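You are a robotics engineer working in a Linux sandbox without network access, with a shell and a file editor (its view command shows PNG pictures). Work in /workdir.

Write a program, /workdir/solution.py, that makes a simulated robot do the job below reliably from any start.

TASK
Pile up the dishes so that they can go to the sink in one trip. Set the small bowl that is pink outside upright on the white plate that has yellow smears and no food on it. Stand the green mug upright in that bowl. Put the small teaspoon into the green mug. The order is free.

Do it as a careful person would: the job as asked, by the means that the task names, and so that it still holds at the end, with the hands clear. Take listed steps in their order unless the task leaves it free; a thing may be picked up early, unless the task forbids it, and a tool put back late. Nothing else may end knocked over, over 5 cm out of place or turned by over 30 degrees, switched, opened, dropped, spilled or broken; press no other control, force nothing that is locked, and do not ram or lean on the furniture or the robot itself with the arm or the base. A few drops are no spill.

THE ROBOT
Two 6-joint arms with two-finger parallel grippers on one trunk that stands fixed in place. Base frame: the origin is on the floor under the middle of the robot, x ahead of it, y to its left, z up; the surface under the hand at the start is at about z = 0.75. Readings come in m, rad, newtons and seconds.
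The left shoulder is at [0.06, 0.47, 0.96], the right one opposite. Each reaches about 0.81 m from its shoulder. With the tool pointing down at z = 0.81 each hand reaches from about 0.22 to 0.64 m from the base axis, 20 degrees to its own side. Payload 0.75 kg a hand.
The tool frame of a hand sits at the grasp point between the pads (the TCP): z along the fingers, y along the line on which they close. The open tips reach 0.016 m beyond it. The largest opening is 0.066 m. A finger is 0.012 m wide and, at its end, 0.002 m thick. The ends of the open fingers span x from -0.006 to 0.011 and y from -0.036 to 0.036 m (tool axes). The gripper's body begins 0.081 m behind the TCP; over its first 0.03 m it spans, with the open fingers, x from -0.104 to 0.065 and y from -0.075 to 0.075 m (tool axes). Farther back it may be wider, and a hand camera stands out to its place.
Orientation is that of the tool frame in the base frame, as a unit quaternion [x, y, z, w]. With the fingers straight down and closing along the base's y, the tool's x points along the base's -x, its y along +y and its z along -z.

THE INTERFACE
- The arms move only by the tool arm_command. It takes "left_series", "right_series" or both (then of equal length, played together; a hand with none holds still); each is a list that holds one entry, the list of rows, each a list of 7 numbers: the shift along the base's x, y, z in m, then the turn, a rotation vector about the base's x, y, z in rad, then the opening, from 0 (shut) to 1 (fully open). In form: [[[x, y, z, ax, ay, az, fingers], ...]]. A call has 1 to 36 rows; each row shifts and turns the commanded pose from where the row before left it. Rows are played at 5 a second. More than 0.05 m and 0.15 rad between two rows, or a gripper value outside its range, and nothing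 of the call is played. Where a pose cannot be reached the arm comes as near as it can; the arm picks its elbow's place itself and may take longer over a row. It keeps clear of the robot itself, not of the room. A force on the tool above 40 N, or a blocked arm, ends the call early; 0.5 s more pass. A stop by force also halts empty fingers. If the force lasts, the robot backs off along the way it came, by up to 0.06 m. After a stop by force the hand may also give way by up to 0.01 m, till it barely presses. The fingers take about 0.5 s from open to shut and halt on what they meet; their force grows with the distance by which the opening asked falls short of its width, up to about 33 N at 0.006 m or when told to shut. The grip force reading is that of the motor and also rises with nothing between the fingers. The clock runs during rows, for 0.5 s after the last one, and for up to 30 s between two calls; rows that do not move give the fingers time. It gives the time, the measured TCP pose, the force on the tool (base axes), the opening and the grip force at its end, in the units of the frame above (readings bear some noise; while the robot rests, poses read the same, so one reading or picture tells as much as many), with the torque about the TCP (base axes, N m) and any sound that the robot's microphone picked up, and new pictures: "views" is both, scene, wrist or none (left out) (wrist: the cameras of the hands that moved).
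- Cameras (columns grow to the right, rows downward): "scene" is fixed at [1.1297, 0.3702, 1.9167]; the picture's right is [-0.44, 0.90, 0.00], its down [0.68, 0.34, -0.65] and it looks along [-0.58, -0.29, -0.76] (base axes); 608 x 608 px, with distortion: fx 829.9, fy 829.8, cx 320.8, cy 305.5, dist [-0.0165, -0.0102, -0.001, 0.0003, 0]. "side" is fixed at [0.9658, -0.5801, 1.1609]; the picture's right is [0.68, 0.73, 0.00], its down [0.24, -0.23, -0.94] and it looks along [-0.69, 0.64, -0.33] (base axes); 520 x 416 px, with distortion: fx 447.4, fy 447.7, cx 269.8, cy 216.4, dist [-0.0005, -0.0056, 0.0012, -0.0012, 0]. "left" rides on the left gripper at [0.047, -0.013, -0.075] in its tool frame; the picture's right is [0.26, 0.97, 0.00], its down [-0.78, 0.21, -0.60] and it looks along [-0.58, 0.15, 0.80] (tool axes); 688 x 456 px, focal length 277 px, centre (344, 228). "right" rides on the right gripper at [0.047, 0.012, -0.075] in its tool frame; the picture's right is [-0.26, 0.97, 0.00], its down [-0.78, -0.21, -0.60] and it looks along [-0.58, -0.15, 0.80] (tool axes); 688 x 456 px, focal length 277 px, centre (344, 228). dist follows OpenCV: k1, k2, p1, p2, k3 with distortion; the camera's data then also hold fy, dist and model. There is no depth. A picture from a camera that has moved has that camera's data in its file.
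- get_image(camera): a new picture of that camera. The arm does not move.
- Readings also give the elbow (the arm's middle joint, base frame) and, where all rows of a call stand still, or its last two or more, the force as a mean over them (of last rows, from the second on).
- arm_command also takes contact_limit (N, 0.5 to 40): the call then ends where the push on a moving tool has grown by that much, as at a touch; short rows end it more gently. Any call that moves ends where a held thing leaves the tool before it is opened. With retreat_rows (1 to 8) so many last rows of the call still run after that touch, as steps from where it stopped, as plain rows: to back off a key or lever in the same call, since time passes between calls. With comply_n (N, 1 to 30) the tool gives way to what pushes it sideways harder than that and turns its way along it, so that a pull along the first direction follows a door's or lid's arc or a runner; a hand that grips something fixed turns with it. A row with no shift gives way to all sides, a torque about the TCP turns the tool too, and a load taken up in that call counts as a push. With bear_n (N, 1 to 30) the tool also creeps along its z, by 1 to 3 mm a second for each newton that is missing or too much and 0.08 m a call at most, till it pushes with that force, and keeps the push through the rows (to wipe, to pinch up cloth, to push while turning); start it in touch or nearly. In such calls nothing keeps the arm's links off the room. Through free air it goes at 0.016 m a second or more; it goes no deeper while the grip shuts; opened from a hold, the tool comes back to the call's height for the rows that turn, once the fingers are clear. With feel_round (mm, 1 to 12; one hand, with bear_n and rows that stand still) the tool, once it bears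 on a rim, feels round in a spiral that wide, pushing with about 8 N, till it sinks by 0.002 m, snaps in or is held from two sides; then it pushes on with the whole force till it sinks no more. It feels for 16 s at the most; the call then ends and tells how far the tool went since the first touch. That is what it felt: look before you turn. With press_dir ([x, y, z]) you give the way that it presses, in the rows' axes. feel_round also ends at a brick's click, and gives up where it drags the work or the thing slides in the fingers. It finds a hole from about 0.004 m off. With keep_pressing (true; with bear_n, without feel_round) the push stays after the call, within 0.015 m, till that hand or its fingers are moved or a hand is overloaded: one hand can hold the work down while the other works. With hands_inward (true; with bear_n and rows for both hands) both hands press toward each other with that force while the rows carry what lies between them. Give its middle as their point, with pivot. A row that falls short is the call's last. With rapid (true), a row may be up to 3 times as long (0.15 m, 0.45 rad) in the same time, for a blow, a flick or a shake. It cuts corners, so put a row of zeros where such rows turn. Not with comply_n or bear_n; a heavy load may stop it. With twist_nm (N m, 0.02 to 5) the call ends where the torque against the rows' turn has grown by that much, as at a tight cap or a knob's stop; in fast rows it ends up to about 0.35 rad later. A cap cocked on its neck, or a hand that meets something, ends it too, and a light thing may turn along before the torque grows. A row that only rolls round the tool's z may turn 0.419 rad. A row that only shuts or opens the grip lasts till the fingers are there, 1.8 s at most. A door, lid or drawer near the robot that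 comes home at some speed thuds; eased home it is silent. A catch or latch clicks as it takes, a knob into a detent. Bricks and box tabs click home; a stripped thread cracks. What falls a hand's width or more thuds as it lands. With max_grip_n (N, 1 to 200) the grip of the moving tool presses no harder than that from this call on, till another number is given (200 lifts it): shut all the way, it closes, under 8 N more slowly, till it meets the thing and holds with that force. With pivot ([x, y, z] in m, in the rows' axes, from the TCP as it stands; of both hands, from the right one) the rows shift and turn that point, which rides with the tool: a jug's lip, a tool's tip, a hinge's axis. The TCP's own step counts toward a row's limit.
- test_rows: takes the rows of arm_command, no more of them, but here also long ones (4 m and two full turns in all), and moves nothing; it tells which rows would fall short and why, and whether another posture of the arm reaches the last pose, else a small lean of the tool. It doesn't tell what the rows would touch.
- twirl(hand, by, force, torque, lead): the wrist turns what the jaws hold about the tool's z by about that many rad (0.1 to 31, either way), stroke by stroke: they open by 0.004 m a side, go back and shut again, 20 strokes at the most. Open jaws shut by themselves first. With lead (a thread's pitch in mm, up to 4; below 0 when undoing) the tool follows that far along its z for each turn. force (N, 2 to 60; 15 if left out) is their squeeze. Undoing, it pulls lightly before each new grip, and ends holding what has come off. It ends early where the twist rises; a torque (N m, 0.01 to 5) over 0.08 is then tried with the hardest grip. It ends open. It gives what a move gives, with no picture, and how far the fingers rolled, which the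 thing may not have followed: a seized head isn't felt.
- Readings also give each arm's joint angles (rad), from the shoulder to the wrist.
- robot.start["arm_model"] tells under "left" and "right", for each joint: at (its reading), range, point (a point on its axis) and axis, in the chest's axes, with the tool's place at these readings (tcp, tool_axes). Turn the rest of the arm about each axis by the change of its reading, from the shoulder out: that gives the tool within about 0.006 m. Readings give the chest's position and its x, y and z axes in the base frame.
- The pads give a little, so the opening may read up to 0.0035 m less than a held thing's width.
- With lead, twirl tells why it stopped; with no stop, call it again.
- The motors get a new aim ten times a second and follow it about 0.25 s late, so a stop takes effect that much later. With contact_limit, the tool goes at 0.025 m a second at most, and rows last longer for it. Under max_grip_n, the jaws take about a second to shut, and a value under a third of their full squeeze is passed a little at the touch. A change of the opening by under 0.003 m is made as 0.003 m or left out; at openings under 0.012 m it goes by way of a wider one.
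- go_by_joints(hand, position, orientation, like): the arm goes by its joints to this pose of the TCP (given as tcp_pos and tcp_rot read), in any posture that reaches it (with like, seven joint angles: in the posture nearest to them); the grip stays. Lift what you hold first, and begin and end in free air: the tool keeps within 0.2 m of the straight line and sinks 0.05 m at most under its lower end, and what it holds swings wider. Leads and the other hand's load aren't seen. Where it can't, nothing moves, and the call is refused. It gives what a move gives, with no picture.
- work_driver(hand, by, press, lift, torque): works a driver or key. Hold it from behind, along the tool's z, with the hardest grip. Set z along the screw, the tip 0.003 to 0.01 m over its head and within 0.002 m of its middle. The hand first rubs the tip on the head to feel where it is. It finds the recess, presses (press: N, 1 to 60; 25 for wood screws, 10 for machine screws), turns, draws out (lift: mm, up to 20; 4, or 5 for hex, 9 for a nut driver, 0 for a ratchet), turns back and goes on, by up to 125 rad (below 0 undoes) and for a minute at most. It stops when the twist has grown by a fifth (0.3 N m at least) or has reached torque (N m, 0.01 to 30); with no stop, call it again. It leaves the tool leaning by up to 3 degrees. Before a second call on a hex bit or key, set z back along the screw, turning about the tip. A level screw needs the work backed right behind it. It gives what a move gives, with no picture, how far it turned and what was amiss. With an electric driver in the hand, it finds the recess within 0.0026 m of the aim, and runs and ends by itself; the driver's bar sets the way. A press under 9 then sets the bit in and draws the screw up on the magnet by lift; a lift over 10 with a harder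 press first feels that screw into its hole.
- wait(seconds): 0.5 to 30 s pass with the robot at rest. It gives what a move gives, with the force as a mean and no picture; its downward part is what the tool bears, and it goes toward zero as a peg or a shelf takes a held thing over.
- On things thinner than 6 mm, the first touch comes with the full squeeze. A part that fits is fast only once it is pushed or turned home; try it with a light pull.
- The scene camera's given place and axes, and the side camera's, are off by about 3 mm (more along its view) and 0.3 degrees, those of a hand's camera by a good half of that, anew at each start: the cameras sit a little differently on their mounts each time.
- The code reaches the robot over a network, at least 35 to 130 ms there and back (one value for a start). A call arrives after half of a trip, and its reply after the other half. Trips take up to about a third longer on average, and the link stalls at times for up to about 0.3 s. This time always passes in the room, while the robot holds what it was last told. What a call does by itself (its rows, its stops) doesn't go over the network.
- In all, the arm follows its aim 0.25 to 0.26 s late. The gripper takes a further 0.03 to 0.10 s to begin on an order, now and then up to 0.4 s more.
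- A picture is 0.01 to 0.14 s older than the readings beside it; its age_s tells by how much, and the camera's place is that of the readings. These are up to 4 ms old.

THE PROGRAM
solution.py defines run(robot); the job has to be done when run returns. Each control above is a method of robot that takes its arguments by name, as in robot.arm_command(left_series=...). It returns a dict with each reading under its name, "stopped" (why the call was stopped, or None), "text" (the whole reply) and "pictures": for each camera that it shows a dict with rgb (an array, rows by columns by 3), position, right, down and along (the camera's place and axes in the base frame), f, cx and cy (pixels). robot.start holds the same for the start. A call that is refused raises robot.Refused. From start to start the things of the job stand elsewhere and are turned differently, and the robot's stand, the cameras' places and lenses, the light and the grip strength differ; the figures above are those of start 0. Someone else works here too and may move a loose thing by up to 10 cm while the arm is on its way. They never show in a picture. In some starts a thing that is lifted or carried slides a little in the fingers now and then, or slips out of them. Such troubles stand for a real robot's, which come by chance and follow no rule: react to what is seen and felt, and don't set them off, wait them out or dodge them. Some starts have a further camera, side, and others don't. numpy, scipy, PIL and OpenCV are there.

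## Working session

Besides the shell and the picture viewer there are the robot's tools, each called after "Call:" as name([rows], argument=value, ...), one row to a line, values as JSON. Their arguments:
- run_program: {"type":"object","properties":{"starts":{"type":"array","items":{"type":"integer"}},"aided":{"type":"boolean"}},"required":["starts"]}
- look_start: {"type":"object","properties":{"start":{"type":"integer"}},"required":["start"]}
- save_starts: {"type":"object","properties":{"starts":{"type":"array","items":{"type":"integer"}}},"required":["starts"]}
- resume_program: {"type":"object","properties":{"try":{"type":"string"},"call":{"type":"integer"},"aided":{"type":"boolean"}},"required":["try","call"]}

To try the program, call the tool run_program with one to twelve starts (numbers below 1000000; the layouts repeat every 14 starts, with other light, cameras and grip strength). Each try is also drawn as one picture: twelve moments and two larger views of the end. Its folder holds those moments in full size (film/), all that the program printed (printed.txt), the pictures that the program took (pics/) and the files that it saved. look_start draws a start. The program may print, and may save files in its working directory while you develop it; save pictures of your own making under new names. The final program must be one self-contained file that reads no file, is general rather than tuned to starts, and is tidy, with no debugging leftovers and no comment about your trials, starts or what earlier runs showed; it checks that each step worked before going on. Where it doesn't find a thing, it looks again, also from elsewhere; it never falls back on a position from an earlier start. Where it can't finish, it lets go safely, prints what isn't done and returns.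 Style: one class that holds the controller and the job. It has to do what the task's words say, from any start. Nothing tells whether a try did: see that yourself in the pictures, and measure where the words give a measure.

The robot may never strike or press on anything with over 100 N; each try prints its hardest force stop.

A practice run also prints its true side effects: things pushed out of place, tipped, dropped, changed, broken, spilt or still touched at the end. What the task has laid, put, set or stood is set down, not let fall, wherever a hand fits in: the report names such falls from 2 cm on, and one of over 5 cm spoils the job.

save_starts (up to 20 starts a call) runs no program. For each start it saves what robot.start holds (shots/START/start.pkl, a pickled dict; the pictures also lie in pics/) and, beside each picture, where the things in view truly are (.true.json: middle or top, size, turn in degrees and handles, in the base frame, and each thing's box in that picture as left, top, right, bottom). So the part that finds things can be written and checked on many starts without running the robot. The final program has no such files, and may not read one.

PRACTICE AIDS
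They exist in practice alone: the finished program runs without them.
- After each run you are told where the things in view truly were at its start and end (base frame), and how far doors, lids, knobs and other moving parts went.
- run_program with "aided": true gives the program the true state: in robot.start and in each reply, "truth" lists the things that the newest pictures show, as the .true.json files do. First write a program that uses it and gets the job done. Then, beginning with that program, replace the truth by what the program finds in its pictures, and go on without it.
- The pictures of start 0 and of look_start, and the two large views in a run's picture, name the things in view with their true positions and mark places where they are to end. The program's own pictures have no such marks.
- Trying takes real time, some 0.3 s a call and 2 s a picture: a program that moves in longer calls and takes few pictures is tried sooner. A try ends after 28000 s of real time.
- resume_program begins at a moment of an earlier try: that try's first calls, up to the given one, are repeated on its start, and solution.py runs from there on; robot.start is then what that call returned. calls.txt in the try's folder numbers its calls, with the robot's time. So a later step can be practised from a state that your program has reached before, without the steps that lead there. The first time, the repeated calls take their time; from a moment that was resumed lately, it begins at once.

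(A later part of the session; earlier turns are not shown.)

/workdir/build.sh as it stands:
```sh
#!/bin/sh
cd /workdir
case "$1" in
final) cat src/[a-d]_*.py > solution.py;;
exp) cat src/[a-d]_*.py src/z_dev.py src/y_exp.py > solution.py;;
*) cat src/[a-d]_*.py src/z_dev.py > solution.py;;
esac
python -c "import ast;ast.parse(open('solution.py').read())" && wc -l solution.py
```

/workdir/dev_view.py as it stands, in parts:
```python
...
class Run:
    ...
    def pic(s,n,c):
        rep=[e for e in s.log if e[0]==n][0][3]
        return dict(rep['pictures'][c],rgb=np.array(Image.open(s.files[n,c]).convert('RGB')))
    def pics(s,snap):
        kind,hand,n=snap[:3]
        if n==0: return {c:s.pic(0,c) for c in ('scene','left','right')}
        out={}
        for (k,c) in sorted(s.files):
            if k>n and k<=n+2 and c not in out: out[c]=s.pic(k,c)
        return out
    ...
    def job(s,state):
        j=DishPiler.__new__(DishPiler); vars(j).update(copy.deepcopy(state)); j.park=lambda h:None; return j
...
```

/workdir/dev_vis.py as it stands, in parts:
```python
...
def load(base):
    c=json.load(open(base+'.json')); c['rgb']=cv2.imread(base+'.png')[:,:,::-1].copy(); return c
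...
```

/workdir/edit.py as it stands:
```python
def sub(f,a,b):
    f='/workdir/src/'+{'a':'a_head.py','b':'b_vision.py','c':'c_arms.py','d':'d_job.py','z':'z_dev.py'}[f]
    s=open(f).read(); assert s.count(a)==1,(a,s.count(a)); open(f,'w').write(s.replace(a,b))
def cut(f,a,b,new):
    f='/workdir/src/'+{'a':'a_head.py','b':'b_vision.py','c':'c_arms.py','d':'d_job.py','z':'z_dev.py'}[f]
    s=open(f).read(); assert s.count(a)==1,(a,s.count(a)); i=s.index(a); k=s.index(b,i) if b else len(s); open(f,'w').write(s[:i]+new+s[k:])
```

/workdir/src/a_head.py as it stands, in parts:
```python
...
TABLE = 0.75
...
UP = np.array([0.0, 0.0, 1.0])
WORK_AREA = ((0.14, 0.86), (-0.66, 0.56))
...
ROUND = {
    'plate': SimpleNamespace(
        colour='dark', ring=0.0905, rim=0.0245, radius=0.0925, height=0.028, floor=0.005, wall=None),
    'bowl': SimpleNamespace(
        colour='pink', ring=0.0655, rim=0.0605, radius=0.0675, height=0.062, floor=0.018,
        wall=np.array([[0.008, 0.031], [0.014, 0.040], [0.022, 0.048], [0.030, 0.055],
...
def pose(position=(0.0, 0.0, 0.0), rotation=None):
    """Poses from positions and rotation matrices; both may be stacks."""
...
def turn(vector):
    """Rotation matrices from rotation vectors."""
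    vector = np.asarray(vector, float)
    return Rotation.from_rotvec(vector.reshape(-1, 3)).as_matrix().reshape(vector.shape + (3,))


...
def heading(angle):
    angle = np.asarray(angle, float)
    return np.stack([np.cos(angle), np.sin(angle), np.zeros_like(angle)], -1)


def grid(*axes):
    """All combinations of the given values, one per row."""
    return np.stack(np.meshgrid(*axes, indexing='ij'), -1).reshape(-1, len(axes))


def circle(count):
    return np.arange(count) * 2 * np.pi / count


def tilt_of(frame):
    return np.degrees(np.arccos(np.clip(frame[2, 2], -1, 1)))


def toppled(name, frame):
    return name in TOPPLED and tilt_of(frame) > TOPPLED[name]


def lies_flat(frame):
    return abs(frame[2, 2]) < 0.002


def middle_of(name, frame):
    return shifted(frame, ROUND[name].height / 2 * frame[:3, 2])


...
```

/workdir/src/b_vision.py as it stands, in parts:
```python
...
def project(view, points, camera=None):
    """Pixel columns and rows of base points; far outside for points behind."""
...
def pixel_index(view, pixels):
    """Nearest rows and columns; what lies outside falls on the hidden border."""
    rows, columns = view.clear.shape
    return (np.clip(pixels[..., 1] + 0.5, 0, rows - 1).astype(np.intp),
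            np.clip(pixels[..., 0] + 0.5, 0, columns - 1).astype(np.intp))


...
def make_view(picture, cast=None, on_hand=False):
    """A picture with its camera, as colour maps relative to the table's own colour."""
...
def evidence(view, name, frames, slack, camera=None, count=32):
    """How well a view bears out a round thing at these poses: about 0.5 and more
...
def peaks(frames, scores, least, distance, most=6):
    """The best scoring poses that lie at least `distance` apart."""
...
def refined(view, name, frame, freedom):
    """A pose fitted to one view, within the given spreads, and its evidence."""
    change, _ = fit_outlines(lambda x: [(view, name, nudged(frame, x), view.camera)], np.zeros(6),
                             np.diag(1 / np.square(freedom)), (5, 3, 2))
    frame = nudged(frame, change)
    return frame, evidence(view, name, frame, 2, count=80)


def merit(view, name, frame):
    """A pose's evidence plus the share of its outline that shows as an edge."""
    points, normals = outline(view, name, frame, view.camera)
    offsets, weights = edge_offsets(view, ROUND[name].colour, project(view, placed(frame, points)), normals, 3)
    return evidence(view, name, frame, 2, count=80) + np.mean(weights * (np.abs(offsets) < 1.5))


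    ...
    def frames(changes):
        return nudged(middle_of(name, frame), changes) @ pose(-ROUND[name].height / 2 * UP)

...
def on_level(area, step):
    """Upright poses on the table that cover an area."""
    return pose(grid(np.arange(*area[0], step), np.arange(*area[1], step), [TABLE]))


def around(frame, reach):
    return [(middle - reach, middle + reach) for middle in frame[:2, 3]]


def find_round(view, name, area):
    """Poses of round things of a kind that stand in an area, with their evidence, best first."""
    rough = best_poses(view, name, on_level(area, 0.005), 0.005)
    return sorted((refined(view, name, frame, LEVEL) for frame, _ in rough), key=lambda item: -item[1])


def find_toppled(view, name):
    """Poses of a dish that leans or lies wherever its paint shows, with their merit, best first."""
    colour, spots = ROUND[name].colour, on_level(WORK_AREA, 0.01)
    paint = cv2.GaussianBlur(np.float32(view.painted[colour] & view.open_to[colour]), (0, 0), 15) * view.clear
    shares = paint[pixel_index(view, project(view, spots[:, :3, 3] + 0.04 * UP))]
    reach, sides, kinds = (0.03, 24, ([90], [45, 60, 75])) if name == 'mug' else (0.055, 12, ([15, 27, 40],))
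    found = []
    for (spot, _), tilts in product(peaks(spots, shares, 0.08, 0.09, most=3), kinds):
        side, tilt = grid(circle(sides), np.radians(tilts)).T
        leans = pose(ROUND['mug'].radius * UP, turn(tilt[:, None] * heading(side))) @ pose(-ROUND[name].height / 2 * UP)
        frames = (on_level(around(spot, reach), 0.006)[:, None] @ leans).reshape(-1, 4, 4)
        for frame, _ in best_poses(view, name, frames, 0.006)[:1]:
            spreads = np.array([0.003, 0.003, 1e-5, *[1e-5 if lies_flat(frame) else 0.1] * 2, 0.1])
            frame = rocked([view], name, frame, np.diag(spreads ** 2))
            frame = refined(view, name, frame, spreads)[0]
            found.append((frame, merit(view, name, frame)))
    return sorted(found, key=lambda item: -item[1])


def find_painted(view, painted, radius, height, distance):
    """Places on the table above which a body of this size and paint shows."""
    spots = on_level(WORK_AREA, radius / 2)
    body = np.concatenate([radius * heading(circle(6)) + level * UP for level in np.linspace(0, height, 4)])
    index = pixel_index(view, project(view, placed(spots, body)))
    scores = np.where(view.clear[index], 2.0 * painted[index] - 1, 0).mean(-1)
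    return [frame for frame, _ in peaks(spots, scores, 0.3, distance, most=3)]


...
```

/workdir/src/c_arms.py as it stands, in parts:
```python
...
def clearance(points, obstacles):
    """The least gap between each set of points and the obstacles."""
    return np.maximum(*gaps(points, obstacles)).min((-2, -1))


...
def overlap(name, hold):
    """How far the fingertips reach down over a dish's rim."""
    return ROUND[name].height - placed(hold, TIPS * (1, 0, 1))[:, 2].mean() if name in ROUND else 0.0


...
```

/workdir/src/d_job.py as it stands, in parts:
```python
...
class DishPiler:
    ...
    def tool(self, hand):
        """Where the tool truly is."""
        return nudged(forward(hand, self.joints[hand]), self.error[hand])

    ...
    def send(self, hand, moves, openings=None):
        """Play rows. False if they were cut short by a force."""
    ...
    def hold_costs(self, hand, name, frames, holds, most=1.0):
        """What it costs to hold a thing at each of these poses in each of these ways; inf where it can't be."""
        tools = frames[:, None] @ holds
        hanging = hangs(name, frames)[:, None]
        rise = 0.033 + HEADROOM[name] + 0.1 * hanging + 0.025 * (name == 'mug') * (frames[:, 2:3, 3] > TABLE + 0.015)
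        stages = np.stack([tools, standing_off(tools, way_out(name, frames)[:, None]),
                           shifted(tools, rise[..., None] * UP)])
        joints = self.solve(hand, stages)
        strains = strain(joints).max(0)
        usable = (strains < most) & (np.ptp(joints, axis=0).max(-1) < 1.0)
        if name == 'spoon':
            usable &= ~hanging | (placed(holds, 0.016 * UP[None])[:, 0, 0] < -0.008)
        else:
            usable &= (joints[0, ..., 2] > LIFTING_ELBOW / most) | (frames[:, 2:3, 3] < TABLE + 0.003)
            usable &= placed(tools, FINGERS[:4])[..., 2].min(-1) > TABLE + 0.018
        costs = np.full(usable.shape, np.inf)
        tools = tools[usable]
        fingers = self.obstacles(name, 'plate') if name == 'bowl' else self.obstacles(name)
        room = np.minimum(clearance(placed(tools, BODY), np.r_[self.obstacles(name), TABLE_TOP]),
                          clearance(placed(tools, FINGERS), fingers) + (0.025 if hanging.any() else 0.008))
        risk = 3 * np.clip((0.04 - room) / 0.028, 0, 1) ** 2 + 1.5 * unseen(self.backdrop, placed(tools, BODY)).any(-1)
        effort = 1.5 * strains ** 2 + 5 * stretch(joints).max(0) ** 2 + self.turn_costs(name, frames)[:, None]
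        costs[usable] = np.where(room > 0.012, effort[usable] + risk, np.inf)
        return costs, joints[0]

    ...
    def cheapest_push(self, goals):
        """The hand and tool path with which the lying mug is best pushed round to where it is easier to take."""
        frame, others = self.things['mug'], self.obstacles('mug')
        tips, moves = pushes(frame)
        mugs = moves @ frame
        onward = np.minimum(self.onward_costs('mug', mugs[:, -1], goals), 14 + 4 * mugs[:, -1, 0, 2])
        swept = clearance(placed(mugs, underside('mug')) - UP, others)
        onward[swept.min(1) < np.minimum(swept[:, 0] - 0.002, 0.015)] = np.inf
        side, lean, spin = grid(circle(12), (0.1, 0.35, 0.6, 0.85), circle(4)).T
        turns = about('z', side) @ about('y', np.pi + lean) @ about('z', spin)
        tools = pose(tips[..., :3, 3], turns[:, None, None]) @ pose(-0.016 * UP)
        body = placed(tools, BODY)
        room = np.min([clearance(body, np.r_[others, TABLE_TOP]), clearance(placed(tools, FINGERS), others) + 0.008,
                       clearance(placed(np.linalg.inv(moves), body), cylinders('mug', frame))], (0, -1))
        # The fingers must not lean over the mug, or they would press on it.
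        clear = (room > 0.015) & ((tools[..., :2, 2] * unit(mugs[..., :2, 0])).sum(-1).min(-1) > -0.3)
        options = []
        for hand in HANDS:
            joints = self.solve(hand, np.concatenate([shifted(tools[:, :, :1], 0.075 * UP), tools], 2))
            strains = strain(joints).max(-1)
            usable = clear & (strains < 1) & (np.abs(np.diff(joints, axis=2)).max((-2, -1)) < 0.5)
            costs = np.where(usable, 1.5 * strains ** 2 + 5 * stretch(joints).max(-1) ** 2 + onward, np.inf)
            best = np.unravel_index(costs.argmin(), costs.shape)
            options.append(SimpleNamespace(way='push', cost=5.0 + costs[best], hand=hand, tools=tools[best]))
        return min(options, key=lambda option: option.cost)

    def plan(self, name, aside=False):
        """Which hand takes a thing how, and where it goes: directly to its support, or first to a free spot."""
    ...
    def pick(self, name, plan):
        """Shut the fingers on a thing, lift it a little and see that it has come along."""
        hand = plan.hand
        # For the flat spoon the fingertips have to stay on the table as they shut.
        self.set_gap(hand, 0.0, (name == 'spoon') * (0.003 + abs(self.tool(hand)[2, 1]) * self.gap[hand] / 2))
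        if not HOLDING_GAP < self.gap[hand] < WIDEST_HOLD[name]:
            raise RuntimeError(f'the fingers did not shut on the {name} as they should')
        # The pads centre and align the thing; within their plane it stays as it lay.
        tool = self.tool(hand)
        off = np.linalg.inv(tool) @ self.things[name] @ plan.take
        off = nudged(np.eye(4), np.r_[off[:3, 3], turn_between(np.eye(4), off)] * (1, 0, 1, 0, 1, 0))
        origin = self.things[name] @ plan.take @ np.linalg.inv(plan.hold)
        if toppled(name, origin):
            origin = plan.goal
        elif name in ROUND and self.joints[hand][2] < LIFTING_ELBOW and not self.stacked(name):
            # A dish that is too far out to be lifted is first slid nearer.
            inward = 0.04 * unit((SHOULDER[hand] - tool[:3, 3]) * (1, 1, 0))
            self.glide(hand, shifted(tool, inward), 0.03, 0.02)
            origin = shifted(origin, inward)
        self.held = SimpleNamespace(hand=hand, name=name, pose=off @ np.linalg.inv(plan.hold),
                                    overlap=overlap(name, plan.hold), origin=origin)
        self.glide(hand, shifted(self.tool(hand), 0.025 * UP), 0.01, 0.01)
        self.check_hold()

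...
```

View /workdir/viz/a.png

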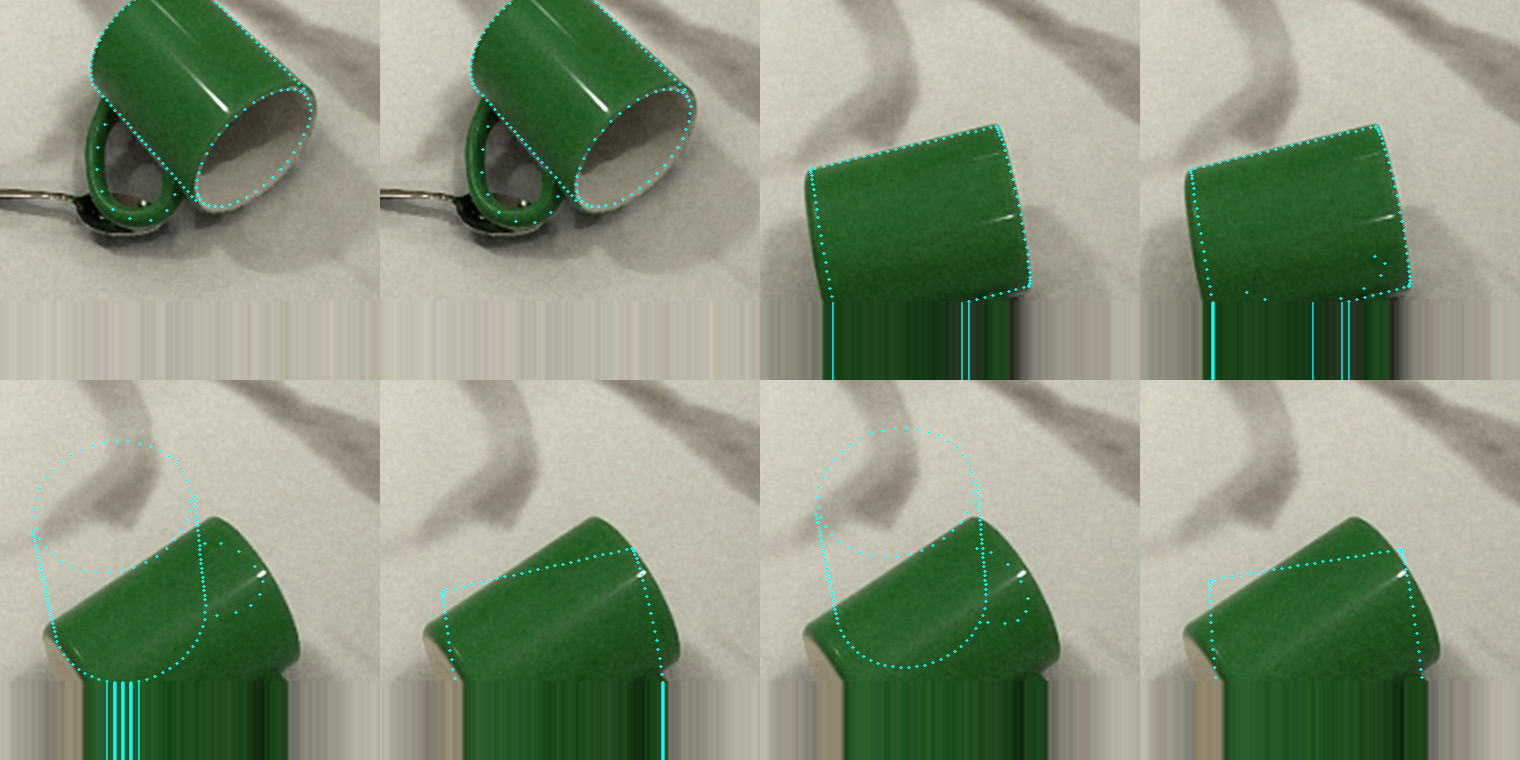

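```bash
cd /workdir && cat > /tmp/e7.py <<'E'
from edit import *
sub('a',"    return abs(frame[2, 2]) < 0.002","    return np.abs(frame[..., 2, 2]) < 0.002")
cut('b',"def find_toppled(view","def find_painted",'''def find_toppled(view, name):
    """Poses of a dish that leans or lies wherever its paint shows, with their merit, best first."""
    colour, spots = ROUND[name].colour, on_level(WORK_AREA, 0.01)
    paint = cv2.GaussianBlur(np.float32(view.painted[colour] & view.open_to[colour]), (0, 0), 15) * view.clear
    shares = paint[pixel_index(view, project(view, spots[:, :3, 3] + 0.04 * UP))]
    reach, sides, tilts = (0.036, 24, (45, 60, 75, 90)) if name == 'mug' else (0.055, 12, (15, 27, 40))
    side, tilt = grid(circle(sides), np.radians(tilts)).T
    leans = pose(ROUND['mug'].radius * UP, turn(tilt[:, None] * heading(side))) @ pose(-ROUND[name].height / 2 * UP)
    found = []
    for spot, _ in peaks(spots, shares, 0.08, 0.09, most=3):
        places = on_level(around(spot, reach), 0.006)
        rough = [places[evidence(view, name, places @ lean, 3).argmax()] @ lean for lean in leans]
        rough.sort(key=lambda frame: -merit(view, name, frame))
        for frame in rough[:4] + [frame for frame in rough[4:] if lies_flat(frame)][:6]:
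            spreads = np.array([0.005, 0.005, 1e-5, *[1e-5 if lies_flat(frame) else 0.1] * 2, 0.15])
            frame = refined(view, name, refined(view, name, frame, spreads)[0], spreads)[0]
            found.append((frame, merit(view, name, frame)))
    return sorted(found, key=lambda item: -item[1])


''')
sub('b',"""    return evidence(view, name, frame, 2, count=80) + np.mean(weights * (np.abs(offsets) < 1.5))
""","""    return evidence(view, name, frame, 2, count=80) + np.mean(weights * (np.abs(offsets) < 1.5))
""")
sub('d',"| (frames[:, 2:3, 3] < TABLE + 0.003)\n","| on_table\n")
sub('d',"""        else:
            usable &= (joints[0""","""        else:
            on_table = ((frames[:, 2, 3] < TABLE + 0.003) | lies_flat(frames))[:, None]
            usable &= (joints[0""")
sub('d',"""        if toppled(name, origin):
            origin = plan.goal
        elif name in ROUND and""","""        if name in ROUND and""")
sub('d',"overlap=overlap(name, plan.hold), origin=origin)","overlap=overlap(name, plan.hold), origin=plan.goal if toppled(name, origin) else origin)")
sub('d',"""        swept = clearance(""","""        onward += 30 * np.maximum(middle_of('mug', mugs[:, -1])[:, 0, 3] - 0.54, 0.0)
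        swept = clearance(""")
sub('d',"cost=5.0 + costs[best]","cost=8.0 + costs[best]")
sub('a',"ROUND[name].height / 2 * frame[:3, 2])","ROUND[name].height / 2 * frame[..., :3, 2])")
E
PYTHONPATH=/workdir python /tmp/e7.py; ./build.sh; python - <<'E'
from dev_view import *
for tag in ('060','059','054','056','057'):
  R=Run(tag); name='bowl' if tag=='056' else 'mug'
  for s in [x for x in R.looks if x[0]=='survey'][:3 if tag in('060','059') else 1]:
    P=R.pics(s) if s[2] else {'scene':R.pic(1,'scene')}
    j=R.job(s[4]); v=make_view(P['scene'],j.casts.get('scene')); t0=time.process_time(); f=find_toppled(v,name)
    print(tag,s[2],'%.1fs'%(time.process_time()-t0),[('%.2f'%sc,round(tilt_of(fr)),round(np.degrees(np.arctan2(fr[1,2],fr[0,2])))) for fr,sc in f[:5]])
E
python dev_y4.py 038 045 046 047
```

```text
1954 solution.py
060 0 0.9s [('1.31', 90, -124), ('1.30', 90, -124), ('1.30', 90, 55), ('1.28', 90, 56), ('1.02', 82, -121)]
060 14 0.5s [('1.07', 90, -59), ('1.05', 90, 121), ('1.00', 90, 121), ('0.99', 90, -59), ('0.74', 52, -149)]
060 27 0.5s [('0.77', 78, 138), ('0.60', 47, -119), ('0.58', 62, -129), ('0.46', 59, -167), ('0.40', 90, -63)]
059 0 0.5s [('1.23', 90, -179), ('1.23', 90, 1), ('1.23', 90, 178), ('1.01', 76, 2), ('0.80', 90, 7)]
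059 14 0.9s [('1.26', 90, 56), ('1.23', 90, -124), ('1.23', 90, 55), ('1.23', 90, -124), ('1.07', 78, 54)]
059 49 0.5s [('-0.01', 45, -11), ('-0.05', 42, 164), ('-0.07', 41, -169), ('-0.19', 90, 93), ('-0.23', 90, -76)]
054 0 1.3s [('1.10', 90, -121), ('1.07', 90, 58), ('1.06', 90, -122), ('1.05', 90, 59), ('1.05', 90, 60)]
056 0 0.8s [('1.23', 30, 106), ('1.16', 28, 112), ('1.01', 34, 110), ('0.76', 42, 92), ('0.05', 40, 36)]
057 0 1.4s [('1.22', 77, 45), ('1.21', 90, -134), ('1.20', 90, -134), ('1.19', 90, -134), ('1.19', 90, -135)]
038_start131 62 mug False 89 noted 0.33 0.16 free 1.09 0.64 tilt 90
038_start132 31 bowl False 0 noted 0.52 0.52 free 0.83 0.48 tilt 11
038_start132 54 mug False 89 noted 0.00 0.00 free 1.24 0.54 tilt 90
038_start132 54 bowl False 0 noted 0.50 0.53 free 0.84 0.45 tilt 11
038_start133 115 bowl True 0 noted 0.38 0.49 free 0.71 0.45 tilt 11
038_start134 25 bowl False 30 noted 0.00 0.00 free 1.26 0.61 tilt 30
038_start135 61 mug False 89 noted 0.24 0.17 free 1.19 0.52 tilt 90
038_start136 62 mug False 89 noted 0.00 0.00 free 1.29 0.56 tilt 90
045_start210 69 bowl True 0 noted 0.32 0.47 free 0.67 0.45 tilt 12
045_start211 80 bowl True 0 noted 0.39 0.52 free 0.82 0.43 tilt 15
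045_start212 71 bowl True 0 noted 0.37 0.46 free 0.67 0.44 tilt 15
045_start213 35 bowl False 0 noted 0.58 0.61 free 0.95 0.56 tilt 12
045_start214 63 bowl True 0 noted 0.28 0.38 free 0.44 0.33 tilt 13
045_start215 42 bowl False 0 noted 0.39 0.53 free 0.76 0.54 tilt 10
045_start215 81 bowl True 0 noted 0.48 0.49 free 0.79 0.50 tilt 12
045_start216 33 bowl False 0 noted 0.59 0.54 free 0.96 0.52 tilt 12
045_start216 65 bowl True 0 noted 0.44 0.45 free 0.82 0.45 tilt 12
045_start217 35 bowl False 0 noted 0.59 0.58 free 0.90 0.57 tilt 10
045_start217 69 bowl True 0 noted 0.57 0.57 free 0.90 0.52 tilt 12
045_start218 38 bowl False 0 noted 0.48 0.65 free 0.87 0.46 tilt 14
045_start218 59 bowl False 0 noted 0.45 0.54 free 0.98 0.48 tilt 11
045_start218 95 mug True 4 noted 0.52 0.25 free 0.54 0.35 tilt 90
045_start218 95 bowl True 0 noted 0.11 0.33 free 0.34 0.31 tilt 20
045_start219 38 bowl False 0 noted 0.55 0.61 free 0.96 0.47 tilt 14
045_start219 77 mug True 8 noted 0.49 0.26 free 0.69 0.30 tilt 90
045_start219 77 bowl True 0 noted 0.35 0.52 free 0.69 0.47 tilt 13
045_start220 73 bowl True 0 noted 0.40 0.57 free 0.86 0.47 tilt 15
045_start221 69 bowl True 0 noted 0.33 0.39 free 0.70 0.45 tilt 14
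046_start222 32 bowl False 0 noted 0.46 0.55 free 0.91 0.52 tilt 10
046_start222 65 bowl True 0 noted 0.52 0.58 free 0.85 0.56 tilt 11
046_start223 72 bowl True 0 noted 0.28 0.31 free 0.52 0.33 tilt 14
046_start224 76 bowl True 0 noted 0.32 0.43 free 0.64 0.40 tilt 13
046_start225 35 bowl False 0 noted 0.52 0.58 free 0.94 0.53 tilt 11
046_start226 2 bowl False 0 noted 0.24 0.33 free 0.45 0.20 tilt 50
046_start226 47 bowl False 0 noted 0.59 0.59 free 0.95 0.53 tilt 11
046_start226 84 bowl True 0 noted 0.56 0.51 free 0.89 0.47 tilt 12
046_start227 69 bowl True 0 noted 0.32 0.35 free 0.57 0.31 tilt 13
046_start228 72 mug True 11 noted 0.59 0.35 free 0.79 0.35 tilt 64
046_start228 72 bowl True 0 noted 0.33 0.40 free 0.66 0.35 tilt 16
046_start229 79 bowl True 0 noted 0.55 0.50 free 0.83 0.41 tilt 14
046_start230 72 bowl True 0 noted 0.51 0.51 free 0.84 0.44 tilt 12
046_start231 2 bowl False 0 noted 0.60 0.54 free 0.91 0.50 tilt 11
046_start231 37 bowl False 0 noted 0.48 0.52 free 0.78 0.49 tilt 11
046_start231 69 bowl True 0 noted 0.45 0.46 free 0.78 0.47 tilt 12
046_start232 73 mug True 5 noted 0.44 0.22 free 0.77 0.48 tilt 90
046_start232 73 bowl True 0 noted 0.23 0.29 free 0.31 0.25 tilt 20
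046_start233 78 bowl True 0 noted 0.35 0.47 free 0.73 0.40 tilt 13
047_start114 2 bowl False 0 noted 0.26 0.33 free 0.45 0.22 tilt 50
047_start114 70 bowl True 0 noted 0.33 0.44 free 0.69 0.48 tilt 15
047_start118 72 bowl True 0 noted 0.49 0.46 free 0.84 0.40 tilt 15
047_start125 30 bowl False 0 noted 0.48 0.55 free 0.72 0.51 tilt 12
047_start228 65 bowl True 0 noted 0.30 0.40 free 0.62 0.34 tilt 15
047_start231 2 bowl False 0 noted 0.60 0.54 free 0.91 0.50 tilt 11
047_start231 31 bowl False 0 noted 0.50 0.53 free 0.87 0.51 tilt 12
047_start231 67 bowl True 0 noted 0.48 0.50 free 0.76 0.49 tilt 11
047_start95 71 bowl True 0 noted 0.27 0.38 free 0.56 0.30 tilt 14
047_start96 42 bowl False 0 noted 0.56 0.57 free 0.87 0.43 tilt 13
047_start96 79 bowl True 0 noted 0.33 0.41 free 0.62 0.35 tilt 16
047_start96 158 bowl True 0 noted 0.31 0.36 free 0.61 0.35 tilt 12
047_start98 70 bowl True 0 noted 0.30 0.45 free 0.52 0.41 tilt 13
mug 0 79 noted [0.38 0.46 0.61 0.66] [0.29 0.29 0.32 0.37]
mug 1 34 noted [0.44 0.47 0.6  0.71] [0.22 0.24 0.27 0.33]
bowl 0 82 noted [0.24 0.32 0.45 0.63] [0.33 0.35 0.52 0.58]
bowl 1 34 noted [0.11 0.19 0.27 0.34] [0.26 0.28 0.34 0.45]
```

```bash
cd /workdir && python - <<'E'
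from dev_view import *
d='runs/048_start237/pics/'
for f in ('093_scene','113_scene','173_scene'):
    J=json.load(open(d+f+'.json')); J=J.get('camera',J)
    P=dict(J,rgb=np.array(Image.open(d+f+'.png').convert('RGB')))
    if 'position' not in P: print(J); break
    v=make_view(P); F=find_toppled(v,'mug'); up=find_round(v,'mug',WORK_AREA)
    print(f,[('%.2f'%sc,round(tilt_of(fr)),round(np.degrees(np.arctan2(fr[1,2],fr[0,2])))) for fr,sc in F[:6]],[round(merit(v,'mug',u[0]),2) for u in up[:1]])
E
cat > src/y_exp.py <<'E'

class _Exp(_Dev):
    dropped = False

    def follow(self, hand, path, speed):
        seed = int(abs(self.robot.start['left_tcp_pos'][0]) * 1e4)
        rng = np.random.default_rng(seed)
        which = 'mug' if rng.random() < 0.7 else 'bowl'
        if not self.dropped and self.held and self.held.name == which and np.ndim(path) == 2 and len(path) == 30:
            self.dropped = True
            k = int(rng.uniform(0.15, 0.8) * 30)
            super().follow(hand, path[:k], speed)
            print(self.robot.n, 'DROP', which, k, 'at', (self.tool(hand) @ self.held.pose)[:3, 3])
            self.send(hand, np.zeros((3, 6)), [0.25, 0.25, 0.25])
            self.send(hand, np.zeros((4, 6)), [0.0] * 4)
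            raise RuntimeError('test drop')
        super().follow(hand, path, speed)


_Job = _Exp
E
./build.sh exp
```

```text
093_scene [('1.19', 90, 0), ('1.16', 83, -178), ('1.13', 90, 179), ('1.06', 90, -1), ('0.96', 75, -13), ('0.69', 90, -9)] [np.float64(0.36)]
113_scene [('1.16', 83, -178), ('1.13', 90, 179), ('1.04', 90, -1), ('0.95', 75, -13), ('0.76', 60, -77), ('0.67', 90, -9)] [np.float64(0.4)]
173_scene [('1.24', 90, -1), ('1.16', 83, -178), ('1.12', 90, -1), ('1.12', 90, 179), ('0.95', 75, -13), ('0.70', 90, -9)] [np.float64(0.35)]
1974 solution.py
```

Call:
run_program(starts=[131,132,133,134,135,136,211,212,213,214,215,216], aided=true)

```text
start 131: the program ran to its end; ended at 68 s after 37 calls; force stops 0; side effects: small bowl tipped; small bowl was dropped, not set down; small bowl was let fall 12 cm into its place; picture: runs/061_start131/film.png
truly, at the start (base frame, m): small bowl middle [0.389, 0.251, 0.781], turned 11.0 degrees; curry plate middle [0.382, -0.108, 0.764], turned -100.0 degrees; mug middle [0.454, 0.084, 0.797], turned -3.0 degrees; teaspoon middle [0.619, -0.108, 0.757], turned 7.0 degrees; tumbler middle [0.53, 0.345, 0.796], turned -90.0 degrees; toothpick holder middle [0.279, -0.311, 0.764], turned -46.0 degrees; bread crumb middle [0.61, 0.2, 0.752], turned -90.0 degrees; holder cap middle [0.255, -0.334, 0.764], turned -49.0 degrees; mug middle [0.665, 0.325, 0.797], turned 110.0 degrees
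truly, at the end (base frame, m): small bowl middle [0.364, 0.027, 0.794], turned 4.0 degrees; curry plate middle [0.389, -0.107, 0.764], turned -91.0 degrees; mug middle [0.453, 0.085, 0.797], turned -7.0 degrees; teaspoon middle [0.619, -0.108, 0.757], turned 7.0 degrees; jug lid middle [0.482, -0.552, 0.97], turned 28.0 degrees; water jug middle [0.46, -0.564, 0.859], turned 28.0 degrees; holder cap middle [0.255, -0.334, 0.764], turned -49.0 degrees; toothpick holder middle [0.279, -0.311, 0.764], turned -46.0 degrees; yoghurt plate middle [0.296, -0.655, 0.764], turned -15.0 degrees; jug lid middle [0.551, -0.72, 0.997], turned 2.0 degrees; tumbler middle [0.53, 0.345, 0.796], turned -90.0 degrees; water jug middle [0.529, -0.721, 0.869], turned 2.0 degrees
                                                                                                                                                                                                                                                                                                                                                                                                                                                                                                                                                                                                                                                                                                                                                                                                                                                                                                                                                                                                                                                                                                                                                                                                                                                                                                                                                                                                                                                                                                                                                                                                                                                                                          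                                                                                                                                                                                                                                                                                                                                                                                                                                                                                                                                                                                                                                                                                                                                                                                                                                  
TILTS {'b': 38, 'p': 0, 'm': 0, 's': 0}
END calls 37 clock 43.8 cpu 29

start 132: the program ran to its end; ended at 301 s after 209 calls; force stops 0; side effects: none; picture: runs/061_start132/film.png
truly, at the start (base frame, m): small bowl middle [0.33, 0.241, 0.781], turned 34.0 degrees; curry plate middle [0.288, -0.006, 0.764], turned -61.0 degrees; mug middle [0.659, 0.148, 0.797], turned 59.0 degrees; teaspoon middle [0.577, -0.072, 0.757], turned -107.0 degrees; toothpick holder middle [0.279, -0.211, 0.764], turned -46.0 degrees; holder cap middle [0.254, -0.234, 0.764], turned -49.0 degrees; tumbler middle [0.53, 0.445, 0.796], turned -90.0 degrees; bread crumb middle [0.61, 0.3, 0.752], turned -90.0 degrees; jug lid middle [0.482, -0.452, 0.97], turned 28.0 degrees; mug middle [0.665, 0.425, 0.797], turned 110.0 degrees; chicken scrap middle [0.63, -0.282, 0.765], turned -117.0 degrees
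truly, at the end (base frame, m): small bowl middle [0.27, -0.001, 0.786], turned 31.0 degrees; curry plate middle [0.288, -0.006, 0.764], turned -61.0 degrees; mug middle [0.278, -0.004, 0.821], turned -28.0 degrees; teaspoon middle [0.247, 0.014, 0.841], turned -43.0 degrees; jug lid middle [0.482, -0.452, 0.97], turned 28.0 degrees; water jug middle [0.46, -0.464, 0.859], turned 28.0 degrees; jug lid middle [0.551, -0.62, 0.997], turned 2.0 degrees; yoghurt plate middle [0.296, -0.555, 0.764], turned -15.0 degrees; water jug middle [0.529, -0.621, 0.869], turned 2.0 degrees; holder cap middle [0.254, -0.234, 0.764], turned -49.0 degrees; tumbler middle [0.53, 0.445, 0.796], turned -90.0 degrees; toothpick holder middle [0.279, -0.211, 0.764], turned -46.0 degrees
                                                                                                                                                                                                                                                                                                                                                                                                                                                                                                                                                                                                                                                                                                                                                                                                                                                                                                                                                                                                                                                                                                                                                                                                                                                                                                                                                                                                                                                                                                                                                                                                                                                                                      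                                                                                                                                                                                                                                                                                                                                                                                                                                                                                                                                                                                                                                                                                                                                                                                                                                    
TILTS {'b': 0, 'p': 0, 'm': 2, 's': 63}
END calls 209 clock 301.4 cpu 25

start 133: the program ran to its end; ended at 224 s after 162 calls; force stops 0; side effects: none; picture: runs/061_start133/film.png
truly, at the start (base frame, m): small bowl middle [0.257, 0.155, 0.781], turned 169.0 degrees; curry plate middle [0.286, -0.118, 0.764], turned -103.0 degrees; mug middle [0.519, 0.141, 0.797], turned 76.0 degrees; teaspoon middle [0.576, -0.16, 0.757], turned -47.0 degrees; toothpick holder middle [0.279, -0.311, 0.764], turned -46.0 degrees; holder cap middle [0.254, -0.334, 0.764], turned -49.0 degrees; tumbler middle [0.53, 0.345, 0.796], turned -90.0 degrees
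truly, at the end (base frame, m): small bowl middle [0.282, -0.125, 0.786], turned 174.0 degrees; curry plate middle [0.287, -0.124, 0.764], turned -101.0 degrees; mug middle [0.291, -0.121, 0.821], turned 32.0 degrees; teaspoon middle [0.262, -0.113, 0.84], turned -99.0 degrees; jug lid middle [0.482, -0.552, 0.97], turned 28.0 degrees; water jug middle [0.46, -0.564, 0.859], turned 28.0 degrees; holder cap middle [0.254, -0.334, 0.764], turned -49.0 degrees; toothpick holder middle [0.279, -0.311, 0.764], turned -46.0 degrees; yoghurt plate middle [0.296, -0.655, 0.764], turned -15.0 degrees; jug lid middle [0.551, -0.72, 0.997], turned 2.0 degrees; tumbler middle [0.53, 0.345, 0.796], turned -90.0 degrees
                                                                                                                                                                                                                                                                                                                                                                                                                                                                                                                                                                                                                                                                                                                                                                                                                                                                                                                                                                                                                                                                                                                                                                                                                                                                                                                                                                                                                                                                                                                                                                                                                                                                                                                                                 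                                                                                                                                                                                                                                                                                                                                                                                                                                                                                                                                                                                                                                                                                                                                                                         
TILTS {'b': 0, 'p': 0, 'm': 4, 's': 64}
END calls 162 clock 223.6 cpu 23

start 134: the program ran to its end; ended at 347 s after 230 calls; force stops 0; side effects: none; picture: runs/061_start134/film.png
truly, at the start (base frame, m): small bowl middle [0.278, 0.146, 0.781], turned 94.0 degrees; curry plate middle [0.34, -0.224, 0.764], turned -120.0 degrees; mug middle [0.648, -0.099, 0.797], turned -139.0 degrees; teaspoon middle [0.621, -0.366, 0.757], turned -176.0 degrees; tumbler middle [0.53, 0.245, 0.796], turned -90.0 degrees; toothpick holder middle [0.279, -0.411, 0.764], turned -46.0 degrees; bread crumb middle [0.61, 0.1, 0.752], turned -90.0 degrees; holder cap middle [0.255, -0.434, 0.764], turned -49.0 degrees; mug middle [0.665, 0.225, 0.797], turned 110.0 degrees
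truly, at the end (base frame, m): small bowl middle [0.349, -0.209, 0.786], turned 69.0 degrees; curry plate middle [0.34, -0.224, 0.764], turned -120.0 degrees; mug middle [0.353, -0.216, 0.821], turned -74.0 degrees; teaspoon middle [0.342, -0.188, 0.842], turned -21.0 degrees; jug lid middle [0.482, -0.652, 0.97], turned 28.0 degrees; holder cap middle [0.255, -0.434, 0.764], turned -49.0 degrees; toothpick holder middle [0.279, -0.411, 0.764], turned -46.0 degrees; water jug middle [0.46, -0.664, 0.859], turned 28.0 degrees; yoghurt plate middle [0.296, -0.755, 0.764], turned -15.0 degrees
                                                                                                                                                                                                                                                                                                                                                                                                                                                                                                                                                                                                                                                                                                                                                                                                                                                                                                                                                                                                                                                                                                                                                                                                                                                                                                                                                                                                                                                                                                                                                                                                                                                                                                                                                                                                                                                                      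                                                                                                                                                                                                                                                                                                                                                                                                                                                                                                                                                                                                                                                   
TILTS {'b': 0, 'p': 0, 'm': 3, 's': 100}
END calls 230 clock 346.7 cpu 32

start 135: the program ran to its end; ended at 221 s after 139 calls; force stops 0; side effects: none; picture: runs/061_start135/film.png
truly, at the start (base frame, m): small bowl middle [0.328, 0.2, 0.781], turned -44.0 degrees; curry plate middle [0.303, -0.177, 0.764], turned -85.0 degrees; mug middle [0.566, 0.007, 0.797], turned 92.0 degrees; teaspoon middle [0.56, -0.215, 0.757], turned 66.0 degrees; toothpick holder middle [0.279, -0.361, 0.764], turned -46.0 degrees; holder cap middle [0.255, -0.384, 0.764], turned -49.0 degrees; tumbler middle [0.53, 0.295, 0.796], turned -90.0 degrees
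truly, at the end (base frame, m): small bowl middle [0.307, -0.18, 0.786], turned 59.0 degrees; curry plate middle [0.303, -0.177, 0.764], turned -85.0 degrees; mug middle [0.303, -0.172, 0.821], turned 123.0 degrees; teaspoon middle [0.317, -0.198, 0.838], turned 146.0 degrees; jug lid middle [0.482, -0.602, 0.97], turned 28.0 degrees; holder cap middle [0.255, -0.384, 0.764], turned -49.0 degrees; toothpick holder middle [0.279, -0.361, 0.764], turned -46.0 degrees; water jug middle [0.46, -0.614, 0.859], turned 28.0 degrees; yoghurt plate middle [0.296, -0.705, 0.764], turned -15.0 degrees; jug lid middle [0.551, -0.77, 0.997], turned 2.0 degrees
                                                                                                                                                                                                                                                                                                                                                                                                                                                                                                                                                                                                                                                                                                                                                                                                                                                                                                                                                                                                                                                                                                                                                                                                                                                                                                                                                                                                                                                                                                                                                                                                                                                                                                                                                                                                             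                                                                                                                                                                                                                                                                                                                                                                                                                                                                                                                                                                                                                                                                                                             
TILTS {'b': 0, 'p': 0, 'm': 7, 's': 61}
END calls 139 clock 221.2 cpu 19

start 136: the program ran to its end; ended at 196 s after 140 calls; force stops 0; side effects: none; picture: runs/061_start136/film.png
truly, at the start (base frame, m): small bowl middle [0.278, -0.033, 0.781], turned 32.0 degrees; curry plate middle [0.342, -0.304, 0.764], turned 53.0 degrees; mug middle [0.524, -0.231, 0.797], turned -90.0 degrees; teaspoon middle [0.616, -0.245, 0.757], turned 98.0 degrees; tumbler middle [0.53, 0.145, 0.796], turned -90.0 degrees; toothpick holder middle [0.279, -0.511, 0.764], turned -46.0 degrees; bread crumb middle [0.598, -0.003, 0.752], turned 60.0 degrees; bread crumb middle [0.61, 0.0, 0.752], turned -90.0 degrees; holder cap middle [0.255, -0.534, 0.764], turned -49.0 degrees; bread crumb middle [0.614, -0.013, 0.752], turned -40.0 degrees; bread crumb middle [0.617, 0.011, 0.752], turned 10.0 degrees
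truly, at the end (base frame, m): small bowl middle [0.347, -0.3, 0.786], turned 22.0 degrees; curry plate middle [0.342, -0.304, 0.764], turned 53.0 degrees; mug middle [0.349, -0.308, 0.822], turned -87.0 degrees; teaspoon middle [0.331, -0.291, 0.84], turned -2.0 degrees; toothpick holder middle [0.279, -0.511, 0.764], turned -46.0 degrees; holder cap middle [0.255, -0.534, 0.764], turned -49.0 degrees; jug lid middle [0.482, -0.752, 0.97], turned 28.0 degrees; water jug middle [0.46, -0.764, 0.859], turned 28.0 degrees
                                                                                                                                                                                                                                                                                                                                                                                                                                                                                                                                                                                                                                                                                                                                                                                                                                                                                                                                                                                                                                                                                                                                                                                                                                                                                                                                                                                                                                                                                                                                                                                                                                                                                                                                                                                                                                                                                                                                              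                                                                                                                                                                                                                                                                                                                                                                                                                                                                                                                                                                           
TILTS {'b': 0, 'p': 0, 'm': 5, 's': 125}
END calls 140 clock 196.1 cpu 18

start 211: the program ran to its end; ended at 204 s after 140 calls; force stops 0; side effects: none; picture: runs/061_start211/film.png
truly, at the start (base frame, m): small bowl middle [0.316, 0.138, 0.781], turned -136.0 degrees; curry plate middle [0.348, -0.159, 0.764], turned -64.0 degrees; mug middle [0.606, -0.073, 0.797], turned -130.0 degrees; teaspoon middle [0.613, -0.237, 0.757], turned -27.0 degrees; toothpick holder middle [0.279, -0.361, 0.764], turned -46.0 degrees; holder cap middle [0.254, -0.384, 0.764], turned -49.0 degrees; tumbler middle [0.53, 0.295, 0.796], turned -90.0 degrees; jug lid middle [0.482, -0.602, 0.97], turned 28.0 degrees; chicken scrap middle [0.63, -0.432, 0.765], turned -117.0 degrees; chicken bone middle [0.645, -0.439, 0.766], turned -142.0 degrees
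truly, at the end (base frame, m): small bowl middle [0.351, -0.152, 0.786], turned -137.0 degrees; curry plate middle [0.348, -0.159, 0.764], turned -64.0 degrees; mug middle [0.347, -0.159, 0.822], turned -108.0 degrees; teaspoon middle [0.347, -0.125, 0.844], turned -74.0 degrees; jug lid middle [0.482, -0.602, 0.97], turned 28.0 degrees; holder cap middle [0.254, -0.384, 0.764], turned -49.0 degrees; toothpick holder middle [0.279, -0.361, 0.764], turned -46.0 degrees; water jug middle [0.46, -0.614, 0.859], turned 28.0 degrees; yoghurt plate middle [0.296, -0.705, 0.764], turned -15.0 degrees; jug lid middle [0.551, -0.77, 0.997], turned 2.0 degrees
                                                                                                                                                                                                                                                                                                                                                                                                                                                                                                                                                                                                                                                                                                                                                                                                                                                                                                                                                                                                                                                                                                                                                                                                                                                                                                                                                                                                                                                                                                                                                                                                                                                                                                                                                                                                         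                                                                                                                                                                                                                                                                                                                                                                                                                                                                                                                                                                                                                                                                                                                 
TILTS {'b': 0, 'p': 0, 'm': 3, 's': 64}
END calls 140 clock 203.7 cpu 16

start 212: the program ran to its end; ended at 243 s after 170 calls; force stops 0; side effects: none; picture: runs/061_start212/film.png
truly, at the start (base frame, m): small bowl middle [0.35, 0.037, 0.781], turned 40.0 degrees; curry plate middle [0.296, -0.202, 0.764], turned 100.0 degrees; mug middle [0.467, 0.056, 0.797], turned 86.0 degrees; teaspoon middle [0.617, -0.111, 0.757], turned -156.0 degrees; toothpick holder middle [0.229, -0.361, 0.764], turned -46.0 degrees; holder cap middle [0.204, -0.384, 0.764], turned -49.0 degrees; tumbler middle [0.48, 0.295, 0.796], turned -90.0 degrees
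truly, at the end (base frame, m): small bowl middle [0.295, -0.195, 0.786], turned 55.0 degrees; curry plate middle [0.296, -0.202, 0.764], turned 100.0 degrees; mug middle [0.301, -0.19, 0.821], turned 54.0 degrees; teaspoon middle [0.274, -0.186, 0.846], turned -66.0 degrees; jug lid middle [0.432, -0.602, 0.97], turned 28.0 degrees; water jug middle [0.41, -0.614, 0.859], turned 28.0 degrees; holder cap middle [0.204, -0.384, 0.764], turned -49.0 degrees; toothpick holder middle [0.229, -0.361, 0.764], turned -46.0 degrees; jug lid middle [0.501, -0.77, 0.997], turned 2.0 degrees; yoghurt plate middle [0.246, -0.705, 0.764], turned -15.0 degrees; tumbler middle [0.48, 0.295, 0.796], turned -90.0 degrees; water jug middle [0.479, -0.771, 0.869], turned 2.0 degrees
                                                                                                                                                                                                                                                                                                                                                                                                                                                                                                                                                                                                                                                                                                                                                                                                                                                                                                                                                                                                                                                                                                                                                                                                                                                                                                                                                                                                                                                                                                                                                                                                                                                                                      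                                                                                                                                                                                                                                                                                                                                                                                                                                                                                                                                                                                                                                                                                                                                                                                                                                    
TILTS {'b': 0, 'p': 0, 'm': 1, 's': 71}
END calls 170 clock 243.4 cpu 20

start 213: the program ran to its end; ended at 336 s after 223 calls; force stops 1, the hardest at 40 N; side effects: none; picture: runs/061_start213/film.png
truly, at the start (base frame, m): small bowl middle [0.277, 0.179, 0.781], turned -153.0 degrees; curry plate middle [0.366, -0.136, 0.764], turned 12.0 degrees; mug middle [0.504, 0.168, 0.797], turned 166.0 degrees; teaspoon middle [0.636, -0.207, 0.757], turned -174.0 degrees; toothpick holder middle [0.279, -0.311, 0.764], turned -46.0 degrees; holder cap middle [0.255, -0.334, 0.764], turned -49.0 degrees; tumbler middle [0.53, 0.345, 0.796], turned -90.0 degrees; bread crumb middle [0.617, 0.211, 0.752], turned 10.0 degrees
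truly, at the end (base frame, m): small bowl middle [0.36, -0.153, 0.786], turned -147.0 degrees; curry plate middle [0.366, -0.137, 0.764], turned 12.0 degrees; mug middle [0.359, -0.143, 0.821], turned 107.0 degrees; teaspoon middle [0.374, -0.178, 0.842], turned 127.0 degrees; jug lid middle [0.482, -0.552, 0.97], turned 28.0 degrees; water jug middle [0.46, -0.564, 0.859], turned 28.0 degrees; holder cap middle [0.255, -0.334, 0.764], turned -49.0 degrees; toothpick holder middle [0.279, -0.311, 0.764], turned -46.0 degrees; yoghurt plate middle [0.296, -0.655, 0.764], turned -15.0 degrees; jug lid middle [0.551, -0.72, 0.997], turned 2.0 degrees; tumbler middle [0.53, 0.345, 0.796], turned -90.0 degrees
                                                                                                                                                                                                                                                                                                                                                                                                                                                                                                                                                                                                                                                                                                                                                                                                                                                                                                                                                                                                                                                                                                                                                                                                                                                                                                                                                                                                                                                                                                                                                                                                                                                                                                                                                 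                                                                                                                                                                                                                                                                                                                                                                                                                                                                                                                                                                                                                                                                                                                                                                         
TILTS {'b': 0, 'p': 0, 'm': 3, 's': 65}
END calls 223 clock 335.7 cpu 29

start 214: the program ran to its end; ended at 317 s after 229 calls; force stops 0; side effects: none; picture: runs/061_start214/film.png
truly, at the start (base frame, m): small bowl middle [0.412, 0.218, 0.781], turned 51.0 degrees; curry plate middle [0.35, -0.026, 0.764], turned 2.0 degrees; mug middle [0.589, 0.112, 0.797], turned -91.0 degrees; teaspoon middle [0.541, -0.087, 0.757], turned -175.0 degrees; toothpick holder middle [0.279, -0.261, 0.764], turned -46.0 degrees; holder cap middle [0.254, -0.284, 0.764], turned -49.0 degrees
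truly, at the end (base frame, m): small bowl middle [0.355, -0.023, 0.786], turned 18.0 degrees; curry plate middle [0.35, -0.026, 0.764], turned 2.0 degrees; mug middle [0.349, -0.026, 0.822], turned -150.0 degrees; teaspoon middle [0.382, -0.021, 0.845], turned 155.0 degrees; jug lid middle [0.482, -0.502, 0.97], turned 28.0 degrees; water jug middle [0.46, -0.514, 0.859], turned 28.0 degrees; yoghurt plate middle [0.296, -0.605, 0.764], turned -15.0 degrees; jug lid middle [0.551, -0.67, 0.997], turned 2.0 degrees; holder cap middle [0.254, -0.284, 0.764], turned -49.0 degrees; toothpick holder middle [0.279, -0.261, 0.764], turned -46.0 degrees; tumbler middle [0.53, 0.395, 0.796], turned -90.0 degrees; water jug middle [0.529, -0.671, 0.869], turned 2.0 degrees
                                                                                                                                                                                                                                                                                                                                                                                                                                                                                                                                                                                                                                                                                                                                                                                                                                                                                                                                                                                                                                                                                                                                                                                                                                                                                                                                                                                                                                                                                                                                                                                                                                                                                      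                                                                                                                                                                                                                                                                                                                                                                                                                                                                                                                                                                                                                                                                                                                                                                                                                                    
TILTS {'b': 0, 'p': 0, 'm': 5, 's': 66}
END calls 229 clock 316.6 cpu 27

start 215: the program ran to its end; ended at 214 s after 152 calls; force stops 0; side effects: none; picture: runs/061_start215/film.png
truly, at the start (base frame, m): small bowl middle [0.389, 0.251, 0.781], turned 11.0 degrees; curry plate middle [0.382, -0.108, 0.764], turned -100.0 degrees; mug middle [0.454, 0.084, 0.797], turned -3.0 degrees; teaspoon middle [0.619, -0.108, 0.757], turned 7.0 degrees; tumbler middle [0.53, 0.345, 0.796], turned -90.0 degrees; toothpick holder middle [0.279, -0.311, 0.764], turned -46.0 degrees; holder cap middle [0.254, -0.334, 0.764], turned -49.0 degrees; bread crumb middle [0.61, 0.2, 0.752], turned -90.0 degrees; bread crumb middle [0.617, 0.211, 0.752], turned 10.0 degrees; mug middle [0.665, 0.325, 0.797], turned 110.0 degrees
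truly, at the end (base frame, m): small bowl middle [0.385, -0.107, 0.786], turned -79.0 degrees; curry plate middle [0.382, -0.108, 0.764], turned -100.0 degrees; mug middle [0.388, -0.115, 0.822], turned -71.0 degrees; teaspoon middle [0.368, -0.089, 0.843], turned -34.0 degrees; jug lid middle [0.482, -0.552, 0.97], turned 28.0 degrees; water jug middle [0.46, -0.564, 0.859], turned 28.0 degrees; holder cap middle [0.254, -0.334, 0.764], turned -49.0 degrees; toothpick holder middle [0.279, -0.311, 0.764], turned -46.0 degrees; yoghurt plate middle [0.296, -0.655, 0.764], turned -15.0 degrees; jug lid middle [0.551, -0.72, 0.997], turned 2.0 degrees; tumbler middle [0.53, 0.345, 0.796], turned -90.0 degrees
                                                                                                                                                                                                                                                                                                                                                                                                                                                                                                                                                                                                                                                                                                                                                                                                                                                                                                                                                                                                                                                                                                                                                                                                                                                                                                                                                                                                                                                                                                                                                                                                                                                                                                                                               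                                                                                                                                                                                                                                                                                                                                                                                                                                                                                                                                                                                                                                                                                                                                                                          
TILTS {'b': 0, 'p': 0, 'm': 0, 's': 102}
END calls 152 clock 214.5 cpu 16

start 216: the program ran to its end; ended at 285 s after 195 calls; force stops 0; side effects: none; picture: runs/061_start216/film.png
truly, at the start (base frame, m): small bowl middle [0.33, 0.241, 0.781], turned 34.0 degrees; curry plate middle [0.288, -0.006, 0.764], turned -61.0 degrees; mug middle [0.659, 0.148, 0.797], turned 59.0 degrees; teaspoon middle [0.577, -0.072, 0.757], turned -107.0 degrees; toothpick holder middle [0.279, -0.211, 0.764], turned -46.0 degrees; tumbler middle [0.53, 0.445, 0.796], turned -90.0 degrees; holder cap middle [0.254, -0.234, 0.764], turned -49.0 degrees; mug middle [0.665, 0.425, 0.797], turned 110.0 degrees; jug lid middle [0.482, -0.452, 0.97], turned 28.0 degrees
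truly, at the end (base frame, m): small bowl middle [0.289, -0.008, 0.786], turned 18.0 degrees; curry plate middle [0.288, -0.006, 0.764], turned -61.0 degrees; mug middle [0.297, -0.015, 0.82], turned -41.0 degrees; teaspoon middle [0.28, 0.015, 0.839], turned -73.0 degrees; jug lid middle [0.48, -0.458, 0.97], turned 31.0 degrees; water jug middle [0.458, -0.47, 0.859], turned 31.0 degrees; jug lid middle [0.551, -0.62, 0.997], turned 2.0 degrees; yoghurt plate middle [0.296, -0.555, 0.764], turned -15.0 degrees; holder cap middle [0.254, -0.234, 0.764], turned -49.0 degrees; water jug middle [0.529, -0.621, 0.869], turned 2.0 degrees; tumbler middle [0.53, 0.445, 0.796], turned -90.0 degrees; toothpick holder middle [0.279, -0.211, 0.764], turned -46.0 degrees
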